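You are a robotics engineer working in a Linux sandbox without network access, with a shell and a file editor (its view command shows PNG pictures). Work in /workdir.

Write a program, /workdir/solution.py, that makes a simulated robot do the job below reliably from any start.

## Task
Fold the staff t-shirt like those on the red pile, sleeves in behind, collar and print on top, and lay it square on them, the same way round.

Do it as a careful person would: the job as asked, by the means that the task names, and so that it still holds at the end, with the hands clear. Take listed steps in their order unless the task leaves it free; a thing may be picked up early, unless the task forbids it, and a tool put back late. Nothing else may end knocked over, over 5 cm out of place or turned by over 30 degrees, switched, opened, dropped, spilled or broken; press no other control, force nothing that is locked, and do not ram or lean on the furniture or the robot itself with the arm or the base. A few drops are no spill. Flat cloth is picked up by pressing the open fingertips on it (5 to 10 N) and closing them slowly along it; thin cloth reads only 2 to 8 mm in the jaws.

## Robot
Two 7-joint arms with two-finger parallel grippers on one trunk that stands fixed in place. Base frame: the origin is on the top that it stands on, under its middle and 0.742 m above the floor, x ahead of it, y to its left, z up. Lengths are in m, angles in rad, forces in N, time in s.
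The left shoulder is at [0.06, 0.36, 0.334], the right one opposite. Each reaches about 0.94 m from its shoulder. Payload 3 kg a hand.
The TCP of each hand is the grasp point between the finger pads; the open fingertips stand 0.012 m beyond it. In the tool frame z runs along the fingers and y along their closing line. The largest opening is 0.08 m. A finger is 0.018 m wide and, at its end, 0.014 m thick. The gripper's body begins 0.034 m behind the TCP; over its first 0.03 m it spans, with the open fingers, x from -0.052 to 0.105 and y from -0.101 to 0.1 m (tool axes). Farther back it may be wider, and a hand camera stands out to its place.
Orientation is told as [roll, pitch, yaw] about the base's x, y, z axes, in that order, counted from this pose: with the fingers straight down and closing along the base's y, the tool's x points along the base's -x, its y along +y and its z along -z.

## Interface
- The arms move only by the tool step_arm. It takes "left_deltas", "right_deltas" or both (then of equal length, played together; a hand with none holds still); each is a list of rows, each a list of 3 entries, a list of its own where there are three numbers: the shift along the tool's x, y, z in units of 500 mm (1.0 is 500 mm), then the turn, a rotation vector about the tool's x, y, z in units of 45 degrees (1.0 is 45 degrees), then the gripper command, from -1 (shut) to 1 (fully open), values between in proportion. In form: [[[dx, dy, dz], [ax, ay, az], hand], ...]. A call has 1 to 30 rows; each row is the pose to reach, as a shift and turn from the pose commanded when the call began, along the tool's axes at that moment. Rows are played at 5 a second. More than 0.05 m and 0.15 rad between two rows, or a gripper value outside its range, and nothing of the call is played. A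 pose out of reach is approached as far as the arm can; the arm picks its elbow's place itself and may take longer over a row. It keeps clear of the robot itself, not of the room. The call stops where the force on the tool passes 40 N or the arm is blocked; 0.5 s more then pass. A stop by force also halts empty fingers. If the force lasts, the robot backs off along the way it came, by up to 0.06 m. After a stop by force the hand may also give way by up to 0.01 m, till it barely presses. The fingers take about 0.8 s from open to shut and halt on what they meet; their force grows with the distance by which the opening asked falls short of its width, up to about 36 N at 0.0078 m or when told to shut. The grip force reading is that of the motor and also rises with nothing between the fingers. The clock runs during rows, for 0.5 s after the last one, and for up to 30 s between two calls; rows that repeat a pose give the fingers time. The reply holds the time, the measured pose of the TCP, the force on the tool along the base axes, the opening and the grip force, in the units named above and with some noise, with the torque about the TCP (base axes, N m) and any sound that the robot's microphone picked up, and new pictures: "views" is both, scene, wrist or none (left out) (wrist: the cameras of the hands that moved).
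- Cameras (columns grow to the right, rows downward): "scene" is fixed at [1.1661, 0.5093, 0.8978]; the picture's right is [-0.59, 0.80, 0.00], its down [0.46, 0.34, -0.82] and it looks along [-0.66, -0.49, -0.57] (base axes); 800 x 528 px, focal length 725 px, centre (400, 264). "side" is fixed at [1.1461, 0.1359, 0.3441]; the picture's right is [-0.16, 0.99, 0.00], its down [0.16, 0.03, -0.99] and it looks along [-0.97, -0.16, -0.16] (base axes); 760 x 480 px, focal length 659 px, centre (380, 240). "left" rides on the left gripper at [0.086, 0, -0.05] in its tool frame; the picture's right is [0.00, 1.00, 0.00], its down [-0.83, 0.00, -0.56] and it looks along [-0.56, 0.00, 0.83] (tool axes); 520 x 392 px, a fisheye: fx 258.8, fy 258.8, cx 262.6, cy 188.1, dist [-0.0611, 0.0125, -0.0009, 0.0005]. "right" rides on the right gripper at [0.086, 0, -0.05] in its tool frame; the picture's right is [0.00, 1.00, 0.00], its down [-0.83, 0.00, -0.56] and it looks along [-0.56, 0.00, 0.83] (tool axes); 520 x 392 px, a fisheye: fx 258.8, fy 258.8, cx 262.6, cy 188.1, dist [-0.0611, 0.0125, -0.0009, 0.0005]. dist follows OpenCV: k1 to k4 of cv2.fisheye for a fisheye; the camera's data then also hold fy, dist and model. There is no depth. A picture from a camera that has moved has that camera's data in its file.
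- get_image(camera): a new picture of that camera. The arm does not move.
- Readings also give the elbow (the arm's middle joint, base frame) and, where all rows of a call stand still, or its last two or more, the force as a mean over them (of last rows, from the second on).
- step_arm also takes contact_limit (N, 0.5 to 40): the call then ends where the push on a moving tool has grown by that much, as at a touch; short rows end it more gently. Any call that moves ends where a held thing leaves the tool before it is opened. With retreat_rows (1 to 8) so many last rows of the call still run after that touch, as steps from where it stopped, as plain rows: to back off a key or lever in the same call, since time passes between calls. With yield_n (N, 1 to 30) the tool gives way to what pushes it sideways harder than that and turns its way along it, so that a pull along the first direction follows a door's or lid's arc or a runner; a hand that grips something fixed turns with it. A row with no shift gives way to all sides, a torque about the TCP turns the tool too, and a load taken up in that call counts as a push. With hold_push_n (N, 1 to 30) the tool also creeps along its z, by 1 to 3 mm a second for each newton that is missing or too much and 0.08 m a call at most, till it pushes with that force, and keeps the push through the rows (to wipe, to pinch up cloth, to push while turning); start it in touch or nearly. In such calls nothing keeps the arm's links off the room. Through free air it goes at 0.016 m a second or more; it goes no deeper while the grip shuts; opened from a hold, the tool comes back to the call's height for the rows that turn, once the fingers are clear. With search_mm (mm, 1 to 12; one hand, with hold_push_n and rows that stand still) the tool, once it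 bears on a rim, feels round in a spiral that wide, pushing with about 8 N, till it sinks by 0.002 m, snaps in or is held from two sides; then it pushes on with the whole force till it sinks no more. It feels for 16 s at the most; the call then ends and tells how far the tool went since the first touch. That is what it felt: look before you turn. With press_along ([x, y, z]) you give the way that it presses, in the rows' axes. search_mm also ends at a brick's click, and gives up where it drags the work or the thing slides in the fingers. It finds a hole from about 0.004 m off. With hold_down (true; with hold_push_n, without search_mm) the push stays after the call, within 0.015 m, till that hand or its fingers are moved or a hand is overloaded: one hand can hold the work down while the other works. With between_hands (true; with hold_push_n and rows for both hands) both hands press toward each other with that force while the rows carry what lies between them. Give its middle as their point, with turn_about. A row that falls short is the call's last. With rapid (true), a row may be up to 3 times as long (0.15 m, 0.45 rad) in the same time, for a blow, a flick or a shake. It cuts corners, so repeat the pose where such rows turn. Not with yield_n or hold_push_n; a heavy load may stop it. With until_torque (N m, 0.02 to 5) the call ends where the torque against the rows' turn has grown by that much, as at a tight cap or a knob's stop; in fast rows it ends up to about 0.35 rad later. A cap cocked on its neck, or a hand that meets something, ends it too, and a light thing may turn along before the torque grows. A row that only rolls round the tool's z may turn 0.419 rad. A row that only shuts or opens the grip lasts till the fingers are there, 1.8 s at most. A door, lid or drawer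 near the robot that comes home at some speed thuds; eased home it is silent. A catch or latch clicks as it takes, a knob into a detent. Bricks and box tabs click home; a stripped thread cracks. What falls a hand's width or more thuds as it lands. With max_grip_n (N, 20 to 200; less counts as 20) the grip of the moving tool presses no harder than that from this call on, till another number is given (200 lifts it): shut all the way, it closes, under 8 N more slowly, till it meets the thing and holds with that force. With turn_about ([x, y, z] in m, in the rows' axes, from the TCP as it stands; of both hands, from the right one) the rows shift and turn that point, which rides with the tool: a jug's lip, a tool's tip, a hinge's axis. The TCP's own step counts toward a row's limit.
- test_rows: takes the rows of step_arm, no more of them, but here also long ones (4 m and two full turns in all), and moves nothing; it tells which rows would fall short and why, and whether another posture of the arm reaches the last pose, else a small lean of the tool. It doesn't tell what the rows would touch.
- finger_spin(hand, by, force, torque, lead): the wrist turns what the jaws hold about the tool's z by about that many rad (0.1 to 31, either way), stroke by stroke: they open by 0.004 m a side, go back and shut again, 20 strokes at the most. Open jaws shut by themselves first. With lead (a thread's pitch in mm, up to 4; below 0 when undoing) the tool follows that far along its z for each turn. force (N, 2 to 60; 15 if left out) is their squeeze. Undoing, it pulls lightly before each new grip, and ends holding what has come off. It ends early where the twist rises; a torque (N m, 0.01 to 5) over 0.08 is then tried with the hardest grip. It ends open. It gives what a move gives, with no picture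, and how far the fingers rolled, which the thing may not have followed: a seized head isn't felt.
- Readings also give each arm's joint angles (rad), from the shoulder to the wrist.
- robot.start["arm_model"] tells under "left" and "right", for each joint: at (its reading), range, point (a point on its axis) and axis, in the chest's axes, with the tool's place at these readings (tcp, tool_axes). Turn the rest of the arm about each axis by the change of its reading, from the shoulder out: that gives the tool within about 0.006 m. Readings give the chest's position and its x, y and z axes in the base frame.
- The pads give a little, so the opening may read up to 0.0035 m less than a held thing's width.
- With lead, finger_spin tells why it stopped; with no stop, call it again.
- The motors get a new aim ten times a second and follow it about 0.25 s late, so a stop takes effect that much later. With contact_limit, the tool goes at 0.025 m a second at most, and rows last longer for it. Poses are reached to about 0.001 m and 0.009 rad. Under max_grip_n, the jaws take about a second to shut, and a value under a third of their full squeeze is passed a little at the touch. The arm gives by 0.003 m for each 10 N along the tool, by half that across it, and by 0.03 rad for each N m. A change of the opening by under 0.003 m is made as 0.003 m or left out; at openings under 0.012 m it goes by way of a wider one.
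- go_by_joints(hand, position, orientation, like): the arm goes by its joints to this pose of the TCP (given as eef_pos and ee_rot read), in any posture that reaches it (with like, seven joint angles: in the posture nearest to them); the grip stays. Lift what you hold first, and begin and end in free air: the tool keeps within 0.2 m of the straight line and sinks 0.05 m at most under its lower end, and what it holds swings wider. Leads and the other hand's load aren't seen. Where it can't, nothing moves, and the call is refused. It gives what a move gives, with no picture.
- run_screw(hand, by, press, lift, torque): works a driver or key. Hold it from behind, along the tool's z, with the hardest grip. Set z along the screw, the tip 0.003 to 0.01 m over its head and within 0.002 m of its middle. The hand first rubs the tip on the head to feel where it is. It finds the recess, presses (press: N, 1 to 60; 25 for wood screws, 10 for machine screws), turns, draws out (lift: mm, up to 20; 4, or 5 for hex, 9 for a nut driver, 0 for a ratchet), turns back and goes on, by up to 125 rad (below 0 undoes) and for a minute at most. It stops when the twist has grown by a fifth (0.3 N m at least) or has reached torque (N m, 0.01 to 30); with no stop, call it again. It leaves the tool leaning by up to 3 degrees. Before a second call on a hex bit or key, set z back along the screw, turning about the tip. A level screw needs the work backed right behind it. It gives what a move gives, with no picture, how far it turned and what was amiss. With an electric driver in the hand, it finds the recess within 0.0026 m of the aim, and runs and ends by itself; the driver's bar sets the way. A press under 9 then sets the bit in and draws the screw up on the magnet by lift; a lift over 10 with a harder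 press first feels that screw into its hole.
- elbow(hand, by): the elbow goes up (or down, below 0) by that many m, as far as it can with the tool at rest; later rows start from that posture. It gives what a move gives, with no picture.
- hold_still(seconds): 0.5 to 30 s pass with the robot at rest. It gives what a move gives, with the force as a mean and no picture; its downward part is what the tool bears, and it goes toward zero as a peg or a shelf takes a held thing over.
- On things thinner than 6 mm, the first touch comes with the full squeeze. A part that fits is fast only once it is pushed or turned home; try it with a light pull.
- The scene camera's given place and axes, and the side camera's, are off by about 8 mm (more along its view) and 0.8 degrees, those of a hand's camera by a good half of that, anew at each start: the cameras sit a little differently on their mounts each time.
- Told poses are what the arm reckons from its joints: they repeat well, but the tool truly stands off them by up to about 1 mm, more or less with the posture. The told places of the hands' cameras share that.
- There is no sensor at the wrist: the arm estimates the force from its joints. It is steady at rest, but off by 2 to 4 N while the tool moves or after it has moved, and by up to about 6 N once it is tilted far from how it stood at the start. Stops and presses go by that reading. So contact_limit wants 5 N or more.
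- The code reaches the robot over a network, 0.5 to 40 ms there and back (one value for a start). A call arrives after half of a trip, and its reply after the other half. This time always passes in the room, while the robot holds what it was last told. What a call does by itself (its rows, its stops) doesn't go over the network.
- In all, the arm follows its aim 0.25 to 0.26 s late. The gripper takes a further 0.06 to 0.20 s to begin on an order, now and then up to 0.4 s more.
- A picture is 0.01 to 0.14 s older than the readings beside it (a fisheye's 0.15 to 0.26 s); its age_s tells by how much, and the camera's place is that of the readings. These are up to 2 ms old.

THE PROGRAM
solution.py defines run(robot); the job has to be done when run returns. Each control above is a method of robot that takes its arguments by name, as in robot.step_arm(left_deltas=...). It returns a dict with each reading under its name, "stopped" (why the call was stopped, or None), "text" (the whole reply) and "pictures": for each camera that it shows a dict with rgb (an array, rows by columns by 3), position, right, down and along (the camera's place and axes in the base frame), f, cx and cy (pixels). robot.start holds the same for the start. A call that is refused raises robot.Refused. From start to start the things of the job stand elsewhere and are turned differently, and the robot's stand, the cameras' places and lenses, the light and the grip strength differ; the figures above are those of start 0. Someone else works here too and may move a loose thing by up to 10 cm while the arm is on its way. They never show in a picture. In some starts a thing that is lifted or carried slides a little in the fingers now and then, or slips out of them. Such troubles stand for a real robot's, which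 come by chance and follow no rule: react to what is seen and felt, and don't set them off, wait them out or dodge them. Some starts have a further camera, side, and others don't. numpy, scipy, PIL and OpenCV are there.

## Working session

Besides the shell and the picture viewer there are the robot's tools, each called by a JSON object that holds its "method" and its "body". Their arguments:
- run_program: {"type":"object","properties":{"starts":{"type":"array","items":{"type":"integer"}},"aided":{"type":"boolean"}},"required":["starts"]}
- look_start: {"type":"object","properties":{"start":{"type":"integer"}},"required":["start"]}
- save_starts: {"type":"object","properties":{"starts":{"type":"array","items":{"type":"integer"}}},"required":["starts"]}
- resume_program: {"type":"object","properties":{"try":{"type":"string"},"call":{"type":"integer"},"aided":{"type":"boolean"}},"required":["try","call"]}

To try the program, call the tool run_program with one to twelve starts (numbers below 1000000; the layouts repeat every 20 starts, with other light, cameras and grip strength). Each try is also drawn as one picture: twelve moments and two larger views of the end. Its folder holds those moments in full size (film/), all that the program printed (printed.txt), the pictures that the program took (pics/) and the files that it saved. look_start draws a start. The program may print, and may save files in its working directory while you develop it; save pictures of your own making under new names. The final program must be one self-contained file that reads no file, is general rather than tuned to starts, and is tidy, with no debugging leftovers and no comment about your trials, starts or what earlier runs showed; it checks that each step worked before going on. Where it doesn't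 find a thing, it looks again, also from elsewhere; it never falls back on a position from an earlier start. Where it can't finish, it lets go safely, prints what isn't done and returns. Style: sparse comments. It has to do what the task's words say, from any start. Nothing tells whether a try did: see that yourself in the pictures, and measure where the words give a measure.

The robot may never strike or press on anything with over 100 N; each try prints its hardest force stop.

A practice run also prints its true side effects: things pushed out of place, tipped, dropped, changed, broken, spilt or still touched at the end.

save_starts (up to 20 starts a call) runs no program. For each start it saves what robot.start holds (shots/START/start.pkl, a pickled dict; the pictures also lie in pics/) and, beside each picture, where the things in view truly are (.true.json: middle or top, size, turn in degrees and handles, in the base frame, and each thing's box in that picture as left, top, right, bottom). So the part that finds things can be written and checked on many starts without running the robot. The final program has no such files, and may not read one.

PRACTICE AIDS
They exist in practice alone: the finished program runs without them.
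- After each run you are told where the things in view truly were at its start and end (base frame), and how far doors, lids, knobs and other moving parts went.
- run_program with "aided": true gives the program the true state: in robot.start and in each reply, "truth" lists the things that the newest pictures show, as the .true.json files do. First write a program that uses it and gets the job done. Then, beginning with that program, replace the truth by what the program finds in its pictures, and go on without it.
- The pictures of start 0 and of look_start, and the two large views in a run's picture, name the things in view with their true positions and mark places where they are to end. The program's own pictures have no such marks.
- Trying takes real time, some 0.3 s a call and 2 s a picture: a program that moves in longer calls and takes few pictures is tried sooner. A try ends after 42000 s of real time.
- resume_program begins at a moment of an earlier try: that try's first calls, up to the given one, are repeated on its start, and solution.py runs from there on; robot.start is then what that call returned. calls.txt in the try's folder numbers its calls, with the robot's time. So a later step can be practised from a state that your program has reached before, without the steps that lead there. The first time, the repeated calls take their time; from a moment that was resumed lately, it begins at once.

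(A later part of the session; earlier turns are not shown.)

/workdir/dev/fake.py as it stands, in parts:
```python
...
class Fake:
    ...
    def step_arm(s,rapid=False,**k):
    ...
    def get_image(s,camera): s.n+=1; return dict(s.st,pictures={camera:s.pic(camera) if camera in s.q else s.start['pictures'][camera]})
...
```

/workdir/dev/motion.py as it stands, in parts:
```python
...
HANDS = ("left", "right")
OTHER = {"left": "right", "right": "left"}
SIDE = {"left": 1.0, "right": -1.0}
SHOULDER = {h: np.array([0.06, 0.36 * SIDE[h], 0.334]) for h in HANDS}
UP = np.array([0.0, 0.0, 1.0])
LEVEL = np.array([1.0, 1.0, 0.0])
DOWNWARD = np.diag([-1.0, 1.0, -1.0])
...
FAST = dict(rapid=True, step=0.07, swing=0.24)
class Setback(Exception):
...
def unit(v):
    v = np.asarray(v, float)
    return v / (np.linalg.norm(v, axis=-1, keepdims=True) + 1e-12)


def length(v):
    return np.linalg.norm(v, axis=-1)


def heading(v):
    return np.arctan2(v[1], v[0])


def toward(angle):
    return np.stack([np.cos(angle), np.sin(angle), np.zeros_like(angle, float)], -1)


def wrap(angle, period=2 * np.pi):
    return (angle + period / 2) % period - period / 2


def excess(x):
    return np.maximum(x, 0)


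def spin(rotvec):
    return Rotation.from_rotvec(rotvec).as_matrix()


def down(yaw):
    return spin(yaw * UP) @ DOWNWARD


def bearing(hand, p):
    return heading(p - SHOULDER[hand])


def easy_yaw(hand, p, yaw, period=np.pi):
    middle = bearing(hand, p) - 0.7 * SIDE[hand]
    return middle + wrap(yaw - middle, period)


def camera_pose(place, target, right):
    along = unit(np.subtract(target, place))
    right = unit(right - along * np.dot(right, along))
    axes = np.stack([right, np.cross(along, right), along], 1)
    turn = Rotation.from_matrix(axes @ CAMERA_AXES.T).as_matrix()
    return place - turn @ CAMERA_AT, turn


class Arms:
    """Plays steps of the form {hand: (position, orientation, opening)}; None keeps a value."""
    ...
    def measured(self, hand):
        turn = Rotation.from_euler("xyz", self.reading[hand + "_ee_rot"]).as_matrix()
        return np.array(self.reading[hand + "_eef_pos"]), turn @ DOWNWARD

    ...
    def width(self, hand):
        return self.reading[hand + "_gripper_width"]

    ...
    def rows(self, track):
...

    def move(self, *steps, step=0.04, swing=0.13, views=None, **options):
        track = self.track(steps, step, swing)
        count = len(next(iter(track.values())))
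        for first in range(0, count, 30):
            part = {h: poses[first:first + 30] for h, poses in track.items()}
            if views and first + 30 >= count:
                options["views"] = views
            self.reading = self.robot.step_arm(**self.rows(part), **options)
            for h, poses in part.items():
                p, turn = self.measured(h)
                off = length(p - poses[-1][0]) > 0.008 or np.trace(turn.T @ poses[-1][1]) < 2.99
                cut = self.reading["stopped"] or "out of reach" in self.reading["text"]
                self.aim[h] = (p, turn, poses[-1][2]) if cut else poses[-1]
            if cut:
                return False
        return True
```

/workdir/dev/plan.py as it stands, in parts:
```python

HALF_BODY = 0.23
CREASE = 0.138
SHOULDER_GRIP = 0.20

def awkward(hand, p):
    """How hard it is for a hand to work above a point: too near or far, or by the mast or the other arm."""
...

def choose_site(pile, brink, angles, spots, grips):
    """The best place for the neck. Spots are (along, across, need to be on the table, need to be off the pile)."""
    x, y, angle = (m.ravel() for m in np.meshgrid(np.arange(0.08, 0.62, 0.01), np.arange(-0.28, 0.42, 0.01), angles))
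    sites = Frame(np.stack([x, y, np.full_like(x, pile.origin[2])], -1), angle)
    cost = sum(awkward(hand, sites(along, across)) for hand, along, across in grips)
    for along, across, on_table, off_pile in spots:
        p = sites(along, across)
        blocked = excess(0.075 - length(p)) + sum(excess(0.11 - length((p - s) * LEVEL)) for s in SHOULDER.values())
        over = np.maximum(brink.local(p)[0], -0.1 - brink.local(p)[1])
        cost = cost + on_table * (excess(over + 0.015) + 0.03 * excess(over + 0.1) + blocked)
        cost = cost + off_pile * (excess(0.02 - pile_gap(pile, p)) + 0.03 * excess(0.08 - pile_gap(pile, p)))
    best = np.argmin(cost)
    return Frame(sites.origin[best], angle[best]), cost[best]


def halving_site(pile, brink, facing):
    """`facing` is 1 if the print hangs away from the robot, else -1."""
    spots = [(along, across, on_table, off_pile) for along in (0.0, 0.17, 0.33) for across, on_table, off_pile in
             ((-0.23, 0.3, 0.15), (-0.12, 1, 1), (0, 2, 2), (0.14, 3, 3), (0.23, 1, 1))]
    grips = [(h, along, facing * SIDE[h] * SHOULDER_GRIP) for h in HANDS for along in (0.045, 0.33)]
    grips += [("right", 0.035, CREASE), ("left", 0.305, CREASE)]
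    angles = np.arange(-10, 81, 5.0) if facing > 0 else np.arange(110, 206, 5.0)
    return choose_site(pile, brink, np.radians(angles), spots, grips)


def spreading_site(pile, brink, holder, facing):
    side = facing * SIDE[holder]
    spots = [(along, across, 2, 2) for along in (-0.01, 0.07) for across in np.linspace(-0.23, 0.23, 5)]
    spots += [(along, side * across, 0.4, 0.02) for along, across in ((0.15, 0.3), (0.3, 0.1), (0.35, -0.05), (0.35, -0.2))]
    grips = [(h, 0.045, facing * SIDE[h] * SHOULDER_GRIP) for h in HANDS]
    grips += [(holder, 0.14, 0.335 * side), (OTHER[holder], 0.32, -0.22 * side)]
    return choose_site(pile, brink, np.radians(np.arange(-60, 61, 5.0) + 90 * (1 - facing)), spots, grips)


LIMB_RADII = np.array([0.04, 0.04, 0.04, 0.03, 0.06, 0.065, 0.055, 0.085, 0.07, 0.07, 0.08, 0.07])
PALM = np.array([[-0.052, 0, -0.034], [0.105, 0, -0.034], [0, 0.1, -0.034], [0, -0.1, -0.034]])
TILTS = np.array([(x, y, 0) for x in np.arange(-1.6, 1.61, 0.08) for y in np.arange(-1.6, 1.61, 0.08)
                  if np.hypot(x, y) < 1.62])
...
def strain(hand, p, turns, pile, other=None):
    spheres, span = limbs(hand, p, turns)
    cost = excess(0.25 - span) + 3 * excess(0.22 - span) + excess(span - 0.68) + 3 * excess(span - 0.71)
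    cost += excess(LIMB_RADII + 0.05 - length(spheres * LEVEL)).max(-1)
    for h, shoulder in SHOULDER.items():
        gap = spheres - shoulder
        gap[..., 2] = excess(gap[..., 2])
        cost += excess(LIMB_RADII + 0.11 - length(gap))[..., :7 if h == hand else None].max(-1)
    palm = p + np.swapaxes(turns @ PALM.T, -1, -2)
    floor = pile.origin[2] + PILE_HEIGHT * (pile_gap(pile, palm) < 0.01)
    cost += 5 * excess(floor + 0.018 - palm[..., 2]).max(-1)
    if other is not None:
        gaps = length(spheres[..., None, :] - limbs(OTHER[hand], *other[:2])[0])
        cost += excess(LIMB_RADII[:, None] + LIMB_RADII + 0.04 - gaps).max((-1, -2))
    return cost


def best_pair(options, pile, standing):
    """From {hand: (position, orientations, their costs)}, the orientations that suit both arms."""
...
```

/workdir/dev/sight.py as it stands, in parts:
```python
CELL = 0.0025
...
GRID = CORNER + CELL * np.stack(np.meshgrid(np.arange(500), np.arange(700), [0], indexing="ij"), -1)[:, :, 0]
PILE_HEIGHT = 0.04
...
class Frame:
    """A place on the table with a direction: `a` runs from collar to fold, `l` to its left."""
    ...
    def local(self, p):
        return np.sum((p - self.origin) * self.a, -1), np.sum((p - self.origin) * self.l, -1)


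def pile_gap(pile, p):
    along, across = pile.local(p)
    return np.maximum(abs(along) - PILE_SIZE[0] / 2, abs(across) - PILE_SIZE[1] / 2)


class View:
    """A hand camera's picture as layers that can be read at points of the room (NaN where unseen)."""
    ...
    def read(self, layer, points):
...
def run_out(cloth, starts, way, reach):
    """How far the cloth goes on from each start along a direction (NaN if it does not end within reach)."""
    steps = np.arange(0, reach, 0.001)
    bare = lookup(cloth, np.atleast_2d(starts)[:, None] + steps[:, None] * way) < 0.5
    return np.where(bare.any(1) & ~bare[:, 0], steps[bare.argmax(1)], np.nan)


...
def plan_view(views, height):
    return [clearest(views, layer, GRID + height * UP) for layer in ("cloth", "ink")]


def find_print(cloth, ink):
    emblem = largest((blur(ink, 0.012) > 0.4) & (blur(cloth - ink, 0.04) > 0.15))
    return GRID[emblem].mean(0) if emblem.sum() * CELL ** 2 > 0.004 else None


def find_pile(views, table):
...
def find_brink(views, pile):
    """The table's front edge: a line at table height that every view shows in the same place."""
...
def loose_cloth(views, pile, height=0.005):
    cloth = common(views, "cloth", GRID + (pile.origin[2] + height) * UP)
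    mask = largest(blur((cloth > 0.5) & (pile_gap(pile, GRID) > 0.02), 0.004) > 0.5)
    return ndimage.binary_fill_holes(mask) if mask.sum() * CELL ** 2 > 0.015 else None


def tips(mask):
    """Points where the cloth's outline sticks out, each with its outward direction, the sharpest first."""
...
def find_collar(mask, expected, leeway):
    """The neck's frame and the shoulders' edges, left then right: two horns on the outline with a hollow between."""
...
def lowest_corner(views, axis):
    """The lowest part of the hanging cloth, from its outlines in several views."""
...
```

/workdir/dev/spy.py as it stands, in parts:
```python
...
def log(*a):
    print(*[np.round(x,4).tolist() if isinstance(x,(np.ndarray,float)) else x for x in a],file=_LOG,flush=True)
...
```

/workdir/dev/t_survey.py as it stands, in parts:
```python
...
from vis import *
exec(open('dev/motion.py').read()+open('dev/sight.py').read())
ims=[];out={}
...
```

View /workdir/v/a.jpg

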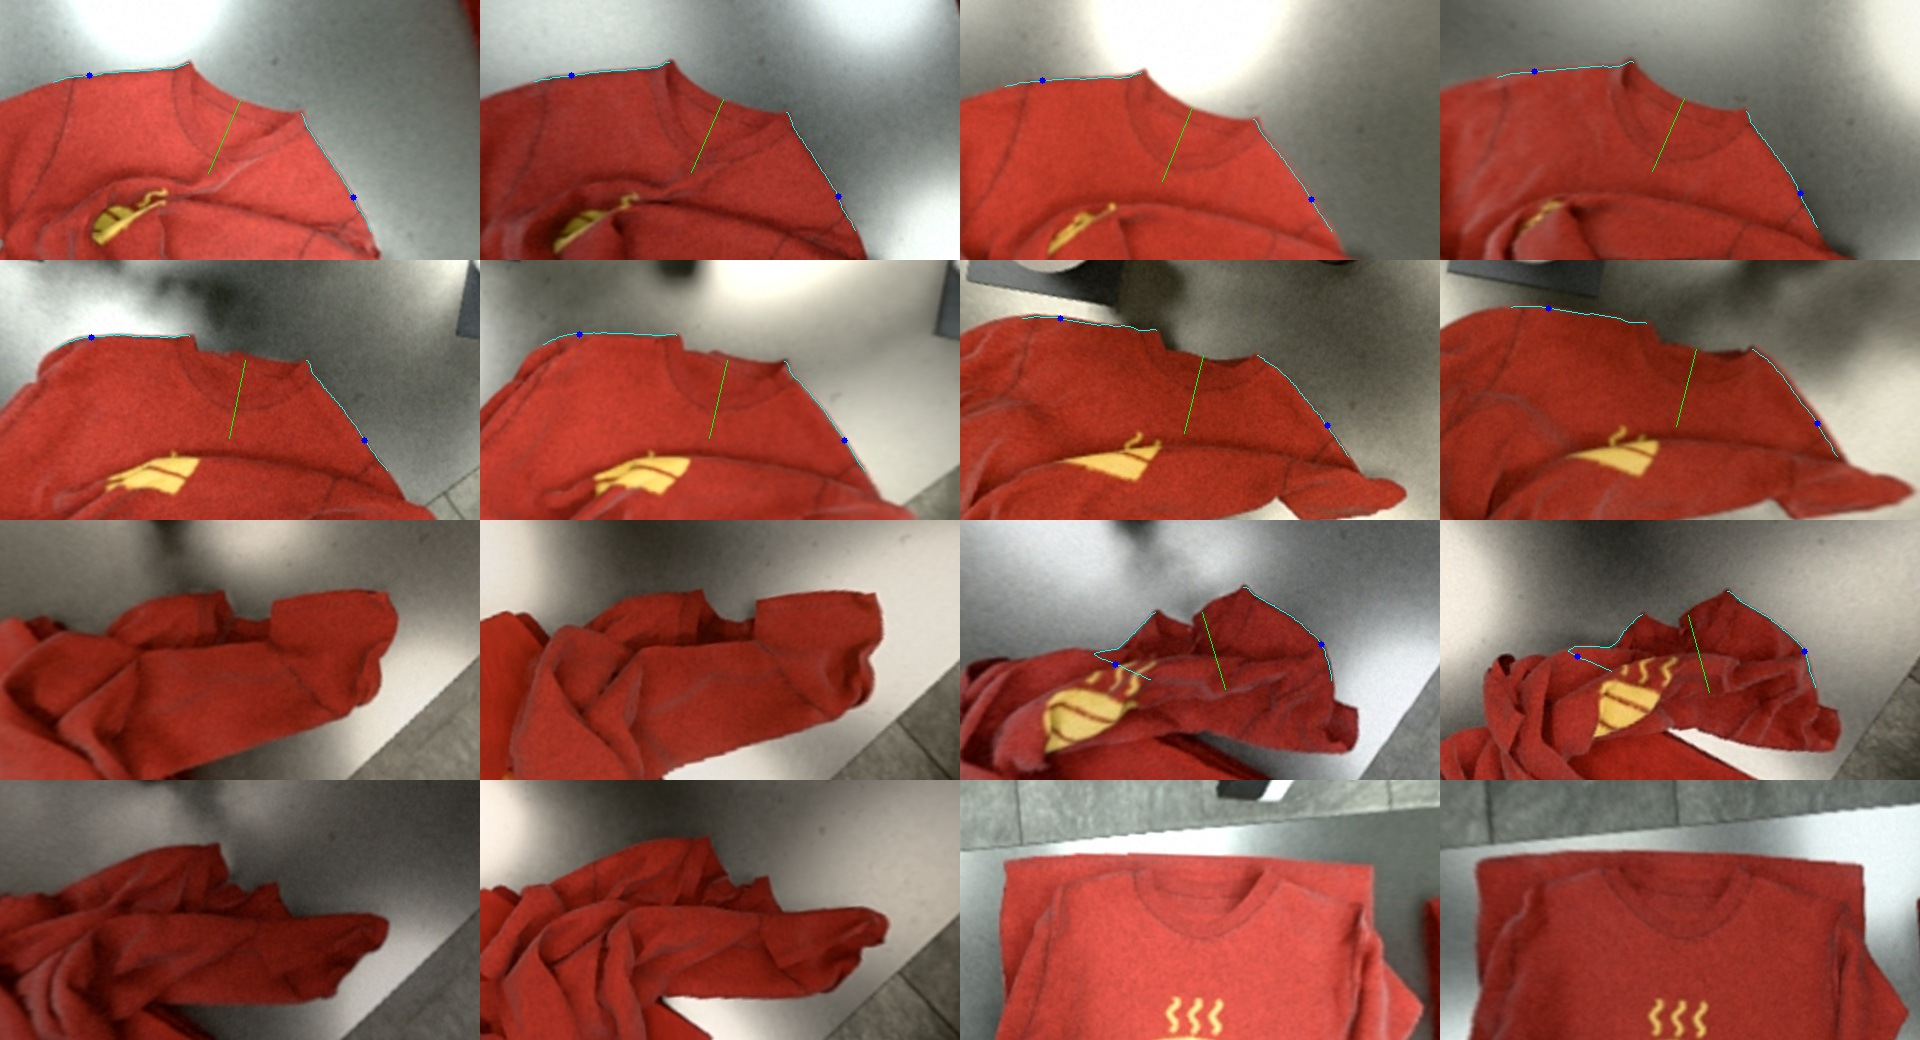

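```bash
cd /workdir && python3 - <<'E'
s=open('dev/motion.py').read()
s=s.replace("middle = bearing(hand, p) - 0.7 * SIDE[hand]","middle = bearing(hand, p) - 0.785 * SIDE[hand]")
s=s.replace('''def camera_pose(''','''def yaw_and_tilt(turn):
    tilt = unit(np.cross(-UP, turn[:, 2])) * np.arccos(min(1, -turn[2, 2]))
    return heading(spin(-tilt) @ turn[:, 1]) - np.pi / 2, tilt


def camera_pose(''')
i=s.index('    def move(')
s=s[:i]+'''    def move(self, *steps, step=0.04, swing=0.13, views=None, **options):
        track = self.track(steps, step, swing)
        count = len(next(iter(track.values())))
        for first in range(0, count, 30):
            part = {h: poses[first:first + 30] for h, poses in track.items()}
            if views and first + 30 >= count:
                options["views"] = views
            self.reading = self.robot.step_arm(**self.rows(part), **options)
            for h, poses in part.items():
                cut = self.reading["stopped"] or h + " hand out of reach" in self.reading["text"]
                self.aim[h] = (*self.measured(h), poses[-1][2]) if cut else poses[-1]
            if self.reading["stopped"]:
                return False
        return all(length(self.place(h) - poses[-1][0]) < 0.03 for h, poses in track.items())

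    def raise_elbows(self):
        for h in HANDS:
            p, turn, opening = self.aim[h]
            outward = unit(np.cross(UP, p - 0.207 * turn[:, 2] - SHOULDER[h]))
            if opening == 0.08 and abs(self.reading[h + "_joint angles"][2]) > 1.3:
                way = bearing(h, p)
                roll = SIDE[h] * (easy_yaw(h, p, yaw_and_tilt(turn)[0], 2 * np.pi) - way)
                with suppress(self.robot.Refused):
                    self.reading = self.robot.go_by_joints(
                        hand=h, position=p.tolist(), like=[-SIDE[h] * way, 0, 0, 2, 0, 1.4, roll],
                        orientation=Rotation.from_matrix(turn @ DOWNWARD).as_euler("xyz").tolist())
            elif abs((self.reading[h + "_elbow"] - SHOULDER[h]) @ outward) > 0.11:
                with suppress(self.robot.Refused):
                    self.reading = self.robot.elbow(hand=h, by=0.2)
'''
s="from contextlib import suppress\n\n"+s
open('dev/motion.py','w').write(s)
s=open('dev/plan.py').read()
s=s.replace("HALF_BODY = 0.23\nCREASE = 0.138\nSHOULDER_GRIP = 0.20","CREASE = 0.146\nSHOULDER_GRIP = 0.185")
i=s.index('def halving_site');j=s.index('LIMB_RADII =')
s=s[:i]+'''def halving_site(pile, brink, facing):
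    """`facing` is 1 with the collar toward the robot and -1 with the collar away from it."""
    spots = [(along, across, on_table, off_pile) for along in (0.03, 0.19, 0.35) for across, on_table, off_pile in
             ((-0.23, 0.3, 0.15), (-0.12, 1, 1), (0, 2, 2), (0.14, 3, 3), (0.23, 1, 1))]
    spots += [(0, across, 1, 1) for across in (-0.08, 0.08)]
    grips = [(h, along, facing * SIDE[h] * SHOULDER_GRIP) for h in HANDS for along in (0.045, 0.35)]
    grips += [("right", 0.07, CREASE), ("left", 0.32, CREASE)]
    angles = np.arange(-10, 71, 5.0) if facing > 0 else np.arange(140, 206, 5.0)
    return choose_site(pile, brink, np.radians(angles), spots, grips)


def spreading_site(pile, brink, holder, facing):
    side = facing * SIDE[holder]
    spots = [(along, across, 2, 2) for along in (-0.01, 0.08) for across in np.linspace(-0.24, 0.24, 5)]
    spots += [(0.14 + 0.3 * f, side * (0.31 - 0.4 * f), 0.3, 0) for f in np.linspace(0, 1, 5)]
    grips = [(h, 0.05, facing * SIDE[h] * SHOULDER_GRIP) for h in HANDS] * 2 + [(holder, 0.135, 0.31 * side)]
    return choose_site(pile, brink, np.radians(np.arange(-45, 46, 5.0) + 90 * (1 - facing)), spots, grips)


'''+s[j:]
s=s.replace('''        blocked = excess(0.075 - length(p)) + sum(excess(0.11 - length((p - s) * LEVEL)) for s in SHOULDER.values())
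''','').replace("0.03 * excess(over + 0.1) + blocked)","0.03 * excess(over + 0.1) + blocked(p))")
s=s.replace('''def choose_site(''','''def blocked(p):
    return excess(0.075 - length(p * LEVEL)) + sum(excess(0.11 - length((p - s) * LEVEL)) for s in SHOULDER.values())


def choose_site(''')
open('dev/plan.py','w').write(s)
E
cat > dev/job.py <<'E'


HANG = np.array([0.38, 0.0, 1.04])
BACK_LENGTH = 0.66
FOLDED_LENGTH = 0.35


class Job:
    def __init__(self, robot):
        self.arms = Arms(robot)
        self.trim = {h: np.zeros(3) for h in HANDS}
        self.table = -0.005
        self.pile = self.brink = None

    def go(self, *steps, **options):
        if not self.arms.move(*steps, **options):
            raise Setback(self.arms.reading["stopped"] or "a pose was out of reach")
        if any(self.arms.aim[h][2] == 0 and self.arms.width(h) < 0.0006 for h in HANDS):
            raise Setback("the shirt is not in the fingers")

    def route(self, *stations):
        """Steps through stations {hand: (position, yaw, tilt)}, each hand leaning as its arm needs."""
        steps, standing = [], dict(self.arms.aim)
        now = {h: (p, *yaw_and_tilt(turn)) for h, (p, turn, _) in standing.items()}
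        leaning = {h: now[h][2] for h in HANDS}
        for station in stations:
            legs = {}
            for h in filter(station.get, HANDS):
                goal = (*station[h], *(None, now[h][1], np.zeros(3))[len(station[h]):])
                legs[h] = [(p, easy_yaw(h, p, yaw, 2 * np.pi), tilt) for p, yaw, tilt in (now[h], goal)]
                now[h] = goal
            count = np.ceil(max(max(length(b[0] - a[0]) / 0.14, abs(b[1] - a[1]) / 0.7, 1) for a, b in legs.values()))
            for f in np.arange(1, count + 1) / count:
                options, tilts = {}, {}
                for h, leg in legs.items():
                    p, yaw, tilt = (a + f * (b - a) for a, b in zip(*leg))
                    tilts[h] = (TILTS + tilt)[length(TILTS + tilt) < 1.7]
                    cost = 0.04 * length(tilts[h] - tilt) ** 2 + 0.01 * (f < 1) * length(tilts[h] - leaning[h]) ** 2
                    options[h] = (p, spin(tilts[h]) @ down(yaw), cost)
                for h, i in best_pair(options, self.pile, standing).items():
                    standing[h], leaning[h] = (options[h][0], options[h][1][i]), tilts[h][i]
                steps.append({h: standing[h] for h in legs})
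        return steps

    def overhead(self, hand, target, height, yaw=None):
        ahead = toward(bearing(hand, target) if yaw is None else yaw)
        reach = (target - SHOULDER[hand]) * LEVEL
        place = target + height * UP - unit(reach) * excess(length(reach) - 0.56)
        p, turn = camera_pose(place, target + 0.12 * height * ahead, np.cross(UP, ahead))
        return (p, *yaw_and_tilt(turn))

    def photograph(self, hands, *steps):
        self.go(*steps, {"rows": 2, **{h: () for h in hands}}, views="both", **FAST)  #dev
        #final self.go(*steps, {"rows": 2, **{h: () for h in hands}}, views="wrist", **FAST)
        return [View(self.arms.reading["pictures"][h], self.trim[h]) for h in hands]

    def look(self, station):
        """Pictures from the hands of a station; any other hand goes aside."""
        rise = {h: (self.arms.place(h) * LEVEL + 0.24 * UP,) for h in HANDS if self.arms.place(h)[2] < 0.2}
        aside = {h: (np.array([0.42, 0.6 * SIDE[h], 0.36]), -0.5 * SIDE[h]) for h in HANDS}
        steps = self.route(*filter(None, [rise, aside | station]))
        steps[-1] = {h: (*pose, 0.08) for h, pose in steps[-1].items()}
        views = self.photograph(list(station), *steps)
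        self.arms.raise_elbows()
        return views

    def pinch(self, grips, opening, slack=0.15, inward=0.0):
        """Pinch up cloth at {hand: (point, yaw)}; a hand leans only about its closing line."""
        twist, tilt = (m.ravel() for m in np.meshgrid(np.linspace(-slack, slack, 13), np.linspace(-0.64, 0.64, 33)))
        options = {}
        for h, (p, yaw) in grips.items():
            turns = spin((yaw + twist)[:, None] * UP) @ DOWNWARD @ spin(tilt[:, None] * [0, 1, 0])
            wound = excess(abs(wrap(yaw + twist - bearing(h, p) + 0.785 * SIDE[h])) - 2.3)
            options[h] = (p + 0.016 * UP, turns, 0.1 * tilt ** 2 + 0.02 * (twist / slack) ** 2 + 0.2 * wound)
        chosen = best_pair(options, self.pile, self.arms.aim)
        turns = {h: options[h][1][i] for h, i in chosen.items()}
        spots = {h: grips[h][0] - 0.006 * turns[h][:, 2] * LEVEL + inward * abs(twist[i]) for h, i in chosen.items()}
        log('pinch',{h:(np.round(spots[h],3).tolist(),*np.round([grips[h][1],twist[i],tilt[i],strain(h,options[h][0],turns[h],self.pile)],2).tolist()) for h,i in chosen.items()})  #dev
        self.go(*self.route({h: (spots[h] + 0.15 * UP, *yaw_and_tilt(turns[h])) for h in grips}),
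                {h: (spots[h] + 0.075 * UP, turns[h], opening) for h in grips},
                {"step": 0.012, **{h: (spots[h] + 0.028 * UP,) for h in grips}}, **FAST)
        for h in grips:
            self.arms.move({h: (spots[h] - 0.012 * UP,)}, step=0.004, contact_limit=5)
        self.go({h: (None, None, 0.0) for h in grips}, views='both')  #dev
        #final self.go({h: (None, None, 0.0) for h in grips})

    def survey(self):
        views = self.look({"left": self.overhead("left", np.array([0.5, 0.3, 0]), 0.58),
                           "right": self.overhead("right", np.array([0.4, -0.14, 0]), 0.62)})
        self.pile, _ = find_pile(views, self.table)
        self.brink = find_brink(views, self.pile)
        return loose_cloth(views, self.pile)

    def measure_pile(self):
        """Seen from two opposite ways, the print also shows how far each camera sits off its told place."""
        target = self.pile(0.03, 0, PILE_HEIGHT)
        views = [self.look({"right": self.overhead("right", target, 0.44, bearing("right", target) + turn)})[0]
                 for turn in (-0.6, np.pi - 0.6)]
        views += self.look({"left": self.overhead("left", self.pile(0.07), 0.48)})
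        marks = [find_print(*plan_view([v], self.table + PILE_HEIGHT)) for v in views]
        for h, i in (("right", 0), ("left", 2)):
            self.trim[h] += ((marks[0] + marks[1]) / 2 - marks[i]) @ views[i].axes
        piles = [find_pile([View(v.camera, self.trim["right"])], self.table) for v in views[:2]]
        log('trim',self.trim,*[(p.origin.round(4),round(np.degrees(p.angle),1),f) for p,f in piles])  #dev
        self.pile = Frame((piles[0][0].origin + piles[1][0].origin) / 2, heading(piles[0][0].a + piles[1][0].a))

    def lift_by_tip(self, hand, heap):
        tip, out = tips(heap)[0]
        heap = loose_cloth(self.look({hand: self.overhead(hand, tip - 0.03 * out, 0.42)}), self.pile)
        tip, out = min(tips(heap), key=lambda t: length(t[0] - tip))
        spot = GRID[heap][length(GRID[heap] - tip) < 0.04].mean(0) + self.table * UP
        self.pinch({hand: (spot, heading(-out))}, 0.06, slack=1.1)
        self.table = self.pile.origin[2] = self.arms.place(hand)[2] - 0.0165
        middle, way = GRID[heap].mean(0), bearing(hand, HANG)
        yaw = way - 2.7 * SIDE[hand]
        self.go(*self.route({hand: ((spot + middle) / 2 + 0.25 * UP,)}, {hand: (middle + 0.65 * UP, yaw)},
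                            {hand: (HANG, yaw, 1.45 * toward(way - np.pi / 2))}), **FAST)

    def take_lowest(self, hand):
        views, eye = [], HANG * LEVEL + 0.22 * UP
        for way in toward(-SIDE[hand] * np.radians([92, 148, 120])):
            views += self.photograph([hand], {hand: camera_pose(eye - 0.3 * way, eye + 0.065 * UP, np.cross(UP, way))})
        corner = lowest_corner(views, HANG)
        log('corner',corner)  #dev
        if corner is None:
            raise Setback("no hanging corner in view")
        turn, spot = spin(1.6 * np.cross(way, UP)) @ down(heading(way)), corner + 0.024 * UP
        self.go({hand: (spot - 0.11 * way, turn, 0.08)}, {hand: (spot + 0.008 * way,), "step": 0.025}, **FAST)
        self.go({hand: (None, None, 0.0)})

    def spread(self, holder, facing):
        """Held by a sleeve and the opposite hem corner, the shirt is unrolled onto the table, shoulders first."""
        taker, side = OTHER[holder], facing * SIDE[holder]
        site, _ = spreading_site(self.pile, self.brink, holder, facing)
        run = Frame(site.origin, site.angle + 0.3 * side)
        ends = np.arange(0.26, 0.48, 0.02)
        hem, sleeve = run(ends, -0.32 * side), run(0.19, 0.26 * side)
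        far = ends[np.argmin(awkward(taker, hem) + excess(self.brink.local(hem)[0] + 0.02) - 0.3 * ends
                             + blocked(hem + np.linspace(0, 1, 9)[:, None, None] * (sleeve - hem)).max(0))]
        log('spread',site.origin,np.degrees(site.angle),far)  #dev

        def hold(*places):
            return {h: (run(along, side * across, up), run.angle - facing * SIDE[h] * np.pi / 2)
                    for h, (along, across, up) in zip((holder, taker), places)}

        self.go(*self.route(hold((0.05, 0.33, 0.58), (0.05, -0.33, 0.64)), hold((-0.06, 0.25, 0.3), (-0.06, -VAR['w'], 0.7))), **FAST)
        self.arms.raise_elbows()
        self.go({"rows": 3, holder: ()}, views='scene')  #dev
        self.go(*self.route(hold((0.19, 0.26, 0.04), (0.19, -0.29, 0.44))), step=0.035, views='scene')
        self.go(*self.route(hold((0.19, 0.26, 0.04), (far, -0.32, 0.58 - far)), hold((0.19, 0.26, 0.04), (far + 0.01, -0.33, 0.11))), step=0.045, views='scene')
        self.go({h: (None, None, 0.08) for h in HANDS})
        return site

    def look_at(self, target):
        hand = min(HANDS, key=lambda h: abs(length((target - SHOULDER[h]) * LEVEL) - 0.4))
        return self.look({hand: self.overhead(hand, target, 0.46)})

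    def take_shoulders(self, site, facing):
        neck, edges = find_collar(loose_cloth(self.look_at(site(0.05)), self.pile), site, 0.08)
        if neck is None:
            raise Setback("the collar does not lie open")
        log('neck',neck.origin,np.degrees(neck.angle),np.array(site.local(neck.origin)))  #dev
        grips = {}
        for h, edge, side in zip(HANDS[::facing], edges, (1, -1)):
            i = round(VAR['d'] / CELL)
            inward = heading(edge[i + 6] - edge[i - 12]) - side * np.pi / 2
            grips[h] = (edge[i] + 0.02 * toward(inward) + self.table * UP, inward + np.pi * (h == "left" or facing < 0))
        self.pinch(grips, 0.05, slack=0.7, inward=0.022 * neck.a)
        return neck

    def halve(self, neck, facing):
        """Hanging by its shoulders, the shirt is laid down hem first and then back over itself."""
        site, _ = halving_site(self.pile, self.brink, facing)
        half, level = 0.055 + 0.94 * VAR['d'], 0.003 + 0.34 * VAR['d']
        drop, hem = BACK_LENGTH - level + 0.012, 2 * FOLDED_LENGTH - BACK_LENGTH
        log('halve',site.origin,np.degrees(site.angle),half,drop)  #dev

        def hold(along, up, tilt=0.0):
            return {h: (site(along, facing * SIDE[h] * half, up), site.angle + np.pi * (h == "left" or facing < 0),
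                        -tilt * site.l) for h in HANDS}

        rise = {h: (self.arms.place(h) + 0.25 * UP + 0.1 * neck.a,) for h in HANDS}
        self.go(*self.route(rise, hold(0.12, drop + 0.08)), **FAST)
        self.go(*self.route(hold(hem - 0.01, drop + 0.06)), {"rows": 5}, views='both')
        self.arms.raise_elbows()
        self.go(*self.route(hold(hem, drop + 0.01), hold(hem + 0.14, drop - 0.10), hold(0.385, drop - 0.31)), step=0.03, views='scene')
        end = hold(level, 0.025, 0.3)
        for p, _, _ in end.values():
            p[2] += np.interp(pile_gap(self.pile, p), [0.04, 0.12, 0.14], [PILE_HEIGHT + 0.008, 0.012, 0])
        self.go(*self.route(hold(0.2, VAR['arc'])), step=0.03, views='scene')
        self.go(*self.route(end), step=0.03, views='scene')
        self.go({h: (None, None, 0.04) for h in HANDS})
        return site

    def take_crease(self, site):
        views = self.look_at(site(0.17, 0.03))
        cloth, ink = plan_view(views, self.table + 0.012)
        neck, _ = find_collar(loose_cloth(views, self.pile), site, 0.02)
        origin = (neck or site).origin
        middle = find_print(cloth, ink * (length((GRID - site(0.24)) * LEVEL) < 0.11))
        if middle is None:
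            raise Setback("the print is not on top")
        shirt = Frame(origin, heading(middle - origin))
        fold = 0.15 + np.nanmedian(run_out(cloth, shirt(0.15, CREASE + np.linspace(-0.02, 0.02, 5)), shirt.a, 0.28))
        log('crease',bool(neck),shirt.origin,np.degrees(shirt.angle),np.array(site.local(origin)),fold,0.15+run_out(cloth, shirt(0.15, [-.14,0,.14]), shirt.a, 0.28),shirt.local(middle)[0])  #dev
        near = np.clip(2 * fold - BACK_LENGTH + 0.035, 0.04, 0.11)
        self.pinch({"right": (shirt(near, CREASE), shirt.angle), "left": (shirt(fold - 0.03, CREASE), shirt.angle + np.pi)}, VAR['ro'])
        return shirt, fold

    def lay_on_pile(self, shirt, fold):
        """Hanging by one crease, the shirt tucks its far side under as it is laid out and back."""
        pile = self.pile
        along = {h: shirt.local(self.arms.place(h))[0] - fold / 2 for h in HANDS}
        start, turn = shirt(fold / 2), wrap(pile.angle - shirt.angle + 1) - 1

        def hold(across, up, tilt=0.0, share=1.0):
            f = Frame(start + share * (pile(0.003) - start), shirt.angle + share * turn)
            station = {h: (f(along[h], across, PILE_HEIGHT + up), f.angle + np.pi * (h == "left"), -tilt * f.a) for h in HANDS}
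            for h, (p, _, _) in station.items():
                while length(p - SHOULDER[h]) > 0.925:
                    p += 0.003 * unit((SHOULDER[h] - p) @ f.l * f.l)
            return station

        self.go(*self.route(hold(CREASE - 0.01, 0.06, share=0), hold(0.0, 0.3, share=0)), views='scene')
        self.go(*self.route(*[hold(0.03 + 0.09 * s, 0.54, share=s) for s in np.linspace(0.15, 1, 2 + int(abs(turn) / 0.4))]), {"rows": 5}, views='both')
        self.arms.raise_elbows()
        self.arms.robot.get_image(camera='side') if 'side' in self.arms.robot.start['pictures'] else 0  #dev
        self.go(*self.route(hold(0.10, 0.51), hold(-0.15, 0.295)), step=0.025, views='scene')
        self.go(*self.route(hold(0.015, 0.135, 0.3), hold(0.135, 0.03, 0.5)), step=0.025, views='both')
        self.go({h: (None, None, 0.035) for h in HANDS})
        self.go({h: (self.arms.place(h) - 0.07 * self.arms.aim[h][1][:, 2],) for h in HANDS}, step=0.02)
        self.look({"right": self.overhead("right", pile.origin, 0.5)})
        self.arms.robot.get_image(camera='side') if 'side' in self.arms.robot.start['pictures'] else 0  #dev


VAR={}  #dev
XS=[(.36,.183),(.405,.124),(.311,.008),(.412,.079),(.311,-.072),(.421,-.047),(.391,.128),(.398,-.067),(.376,.064),(.424,.104),(.314,.011),(.383,.114),(.333,.055),(.396,.184),(.352,.025),(.374,.199),(.303,.069),(.3,-.039),(.444,.007),(.495,.132)]  #dev
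def run(robot):
    n=int(np.argmin(length(np.array(XS)-robot.shirt['centre'][:2])))
    facing,d,w,arc,ro={6:(-1,.125,.26,.21,.05),9:(-1,.11,.3,.15,.06),13:(-1,.125,.3,.21,.05),15:(1,.125,.26,.21,.05),8:(1,.11,.3,.21,.06),
       5:(1,.125,.26,.21,.05),7:(1,.11,.3,.15,.06),4:(1,.11,.26,.21,.05),12:(1,.125,.3,.21,.06),17:(1,.125,.26,.15,.05),14:(1,.125,.3,.21,.05),16:(1,.11,.26,.21,.06)}.get(n,(1,.125,.28,.21,.05))
    VAR.update(d=d,w=w,arc=arc,ro=ro); log(n,facing,VAR)
    job = Job(robot)
    heap = job.survey()
    job.measure_pile()
    holder = "left" if facing > 0 else "right"
    job.lift_by_tip(holder, heap)
    job.take_lowest(OTHER[holder])
    site = job.spread(holder, facing)
    site = job.halve(job.take_shoulders(site, facing), facing)
    job.lay_on_pile(*job.take_crease(site))
    if n==8:
        job.arms.move({'left':(np.array([1.0,.5,.4]),)},**FAST); robot.step_arm(left_deltas=[[[0,0,0],[0,0,0],1]])
E
python3 - <<'E'
s=open('dev/plan.py').read()
s=s.replace("floor = pile.origin[2] + PILE_HEIGHT * (pile_gap(pile, palm) < 0.01)","floor = pile.origin[2] + PILE_HEIGHT * (pile_gap(pile, palm) < 0.01) if pile else 0")
open('dev/plan.py','w').write(s)
E
cat > dev/build.sh <<'E'
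cd /workdir; cat dev/motion.py dev/sight.py dev/plan.py dev/job.py dev/spy.py > solution.py
E
cat > dev/patch.py <<'E'
S=solution
S.lowest_corner=lambda v,a:np.array([.39,.02,.27])
S.find_collar=lambda m,e,l:(e,[e(-.016+np.arange(70)*.0025*.45,s*(.08+np.arange(70)*.0025*.89))*S.LEVEL for s in(1,-1)])
_o=S.Job.take_crease
def take_crease(s,site):
    ro=S.run_out; S.run_out=lambda *a:np.array([.2]); fp=S.find_print; S.find_print=lambda *a:site(.24)
    try: return _o(s,site)
    finally: S.run_out=ro; S.find_print=fp
S.Job.take_crease=take_crease
Fake.elbow=lambda s,**k:dict(s.st)
Fake.go_by_joints=lambda s,**k:dict(s.st)
E
sh dev/build.sh; python3 dev/t_plan.py | cut -c1-150; python3 dev/fake.py 6 9 13 15 8 5 7 4 12 17 14 16;  grep -A25 Traceback /tmp/fk/log.txt | head -40
```

```text
0 (1, [0.21, 0.08], 0, 0.21) (-1, [0.55, 0.25], 170, 0.17) spread [0.42 0.34] 195 0.0 0.8
1 (1, [0.19, 0.12], -10, 0.12) (-1, [0.55, 0.25], 170, 0.09) spread [0.43 0.27] 190 0.0 0.8
2 (1, [0.29, -0.25], 45, 0.21) (-1, [0.4, 0.15], 205, 0.42) spread [ 0.23 -0.21] 20 0.03 0.9
3 (1, [0.21, -0.02], 30, 0.08) (-1, [0.55, 0.25], 170, 0.15) spread [0.23 0.3 ] -30 0.0 1.0
4 (1, [0.25, -0.27], 35, 0.24) (-1, [0.53, 0.04], 190, 0.42) spread [ 0.2  -0.22] 10 0.08 1.0
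5 (1, [0.3, -0.22], 45, 0.05) (-1, [0.54, -0.13], 155, 0.12) spread [ 0.26 -0.09] 10 0.02 1.0
6 (1, [0.24, -0.01], 45, 0.22) (-1, [0.55, 0.25], 170, 0.2) spread [0.41 0.32] 190 0.0 1.0
7 (1, [0.32, -0.24], 65, 0.04) (-1, [0.53, -0.13], 155, 0.13) spread [ 0.26 -0.08] 10 0.01 1.0
8 (1, [0.19, -0.04], 25, 0.06) (-1, [0.55, 0.25], 170, 0.11) spread [0.22 0.32] -25 0.0 1.0
9 (1, [0.23, 0.19], -5, 0.06) (-1, [0.57, 0.19], 165, 0.06) spread [0.43 0.27] 190 0.0 1.0
10 (1, [0.31, -0.25], 60, 0.16) (-1, [0.52, -0.06], 165, 0.25) spread [ 0.22 -0.28] 10 0.05 1.0
11 (1, [0.21, 0.08], 0, 0.17) (-1, [0.55, 0.25], 170, 0.14) spread [0.43 0.32] 195 0.0 1.0
12 (1, [0.31, -0.26], 60, 0.22) (-1, [0.4, 0.15], 205, 0.37) spread [ 0.23 -0.28] 25 0.0 1.0
13 (1, [0.21, 0.2], -10, 0.29) (-1, [0.55, 0.3], 175, 0.14) spread [0.4  0.37] 195 0.0 1.0
14 (1, [0.25, -0.17], 30, 0.21) (-1, [0.53, 0.1], 200, 0.29) spread [ 0.24 -0.28] 15 0.03 1.0
15 (1, [0.18, 0.09], -10, 0.27) (-1, [0.55, 0.25], 170, 0.21) spread [0.4  0.37] 195 0.01 1.0
16 (1, [0.27, -0.17], 35, 0.23) (-1, [0.54, 0.13], 205, 0.34) spread [ 0.23 -0.28] 25 0.01 1.0
17 (1, [0.28, -0.22], 50, 0.19) (-1, [0.52, -0.06], 165, 0.28) spread [ 0.2  -0.28] 10 0.07 1.0
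18 (1, [0.23, -0.1], 25, 0.04) (-1, [0.54, 0.13], 205, 0.08) spread [0.26 0.02] -5 0.01 1.1
19 (1, [0.27, 0.18], -10, 0.04) (-1, [0.61, 0.21], 165, 0.02) spread [0.46 0.31] 200 0.0 1.1
  IK 19 ['spread'] left 4 24 0.005 0.36 [-0.16, 0.4, 0.1] [-2.9, -0.1, -0.0, 2.9, -0.2, 0.9, 2.1]
  IK 20 ['spread'] left 1 1 0.005 0.36 [-0.16, 0.4, 0.1] [-2.9, -0.1, -0.0, 2.9, -0.2, 0.9, 2.1]
  IK 21 ['take_shoulders', 'look_at', 'look', 'photograph'] left 10 4 0.026 0.36 [-0.16, 0.4, 0.24] [-2.9, -0.7, 0.1, 2.9, -0.1, 1.3, 2.1]
6 128 47 9.6
  IK 20 ['take_shoulders', 'look_at', 'look', 'photograph'] left 14 18 0.219 0.64 [0.38, 0.23, 0.36] [-2.9, -1.7, -0.1, 2.1, -0.2, 3.0, -3.5]
  IK 21 ['take_shoulders', 'pinch'] left 6 5 0.273 0.9 [0.41, 0.3, 0.28] [-2.9, -1.7, 0.0, 2.4, 0.3, 3.0, -2.6]
9 118 45 9.2
  IK 19 ['spread'] left 5 25 0.01 0.45 [-0.16, 0.4, 0.11] [-2.9, -0.2, -0.0, 2.9, -0.2, 0.9, 2.1]
  IK 20 ['spread'] left 1 1 0.003 0.14 [-0.17, 0.4, 0.1] [-2.9, -0.1, -0.1, 2.9, 0.1, 0.8, 2.1]
  IK 21 ['take_shoulders', 'look_at', 'look', 'photograph'] left 7 4 0.022 0.29 [-0.17, 0.4, 0.24] [-2.9, -0.7, -0.1, 2.9, 0.0, 1.2, 2.1]
13 128 47 9.6
15 113 44 9.5
  IK 45 [] left 4 9 0.211 0.09 [1.0, 0.5, 0.4] [-0.1, 1.0, -0.0, 0.6, 0.0, 1.7, -0.6]
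  IK 46 [] left 1 1 0.211 0.09 [1.0, 0.5, 0.4] [-0.1, 1.0, -0.0, 0.6, 0.0, 1.7, -0.6]
8 114 46 9.6
5 111 44 9.2
7 108 44 9.1
4 108 44 8.3
12 111 44 8.7
17 111 44 8.5
14 110 44 8.9
16 110 44 9.2
```

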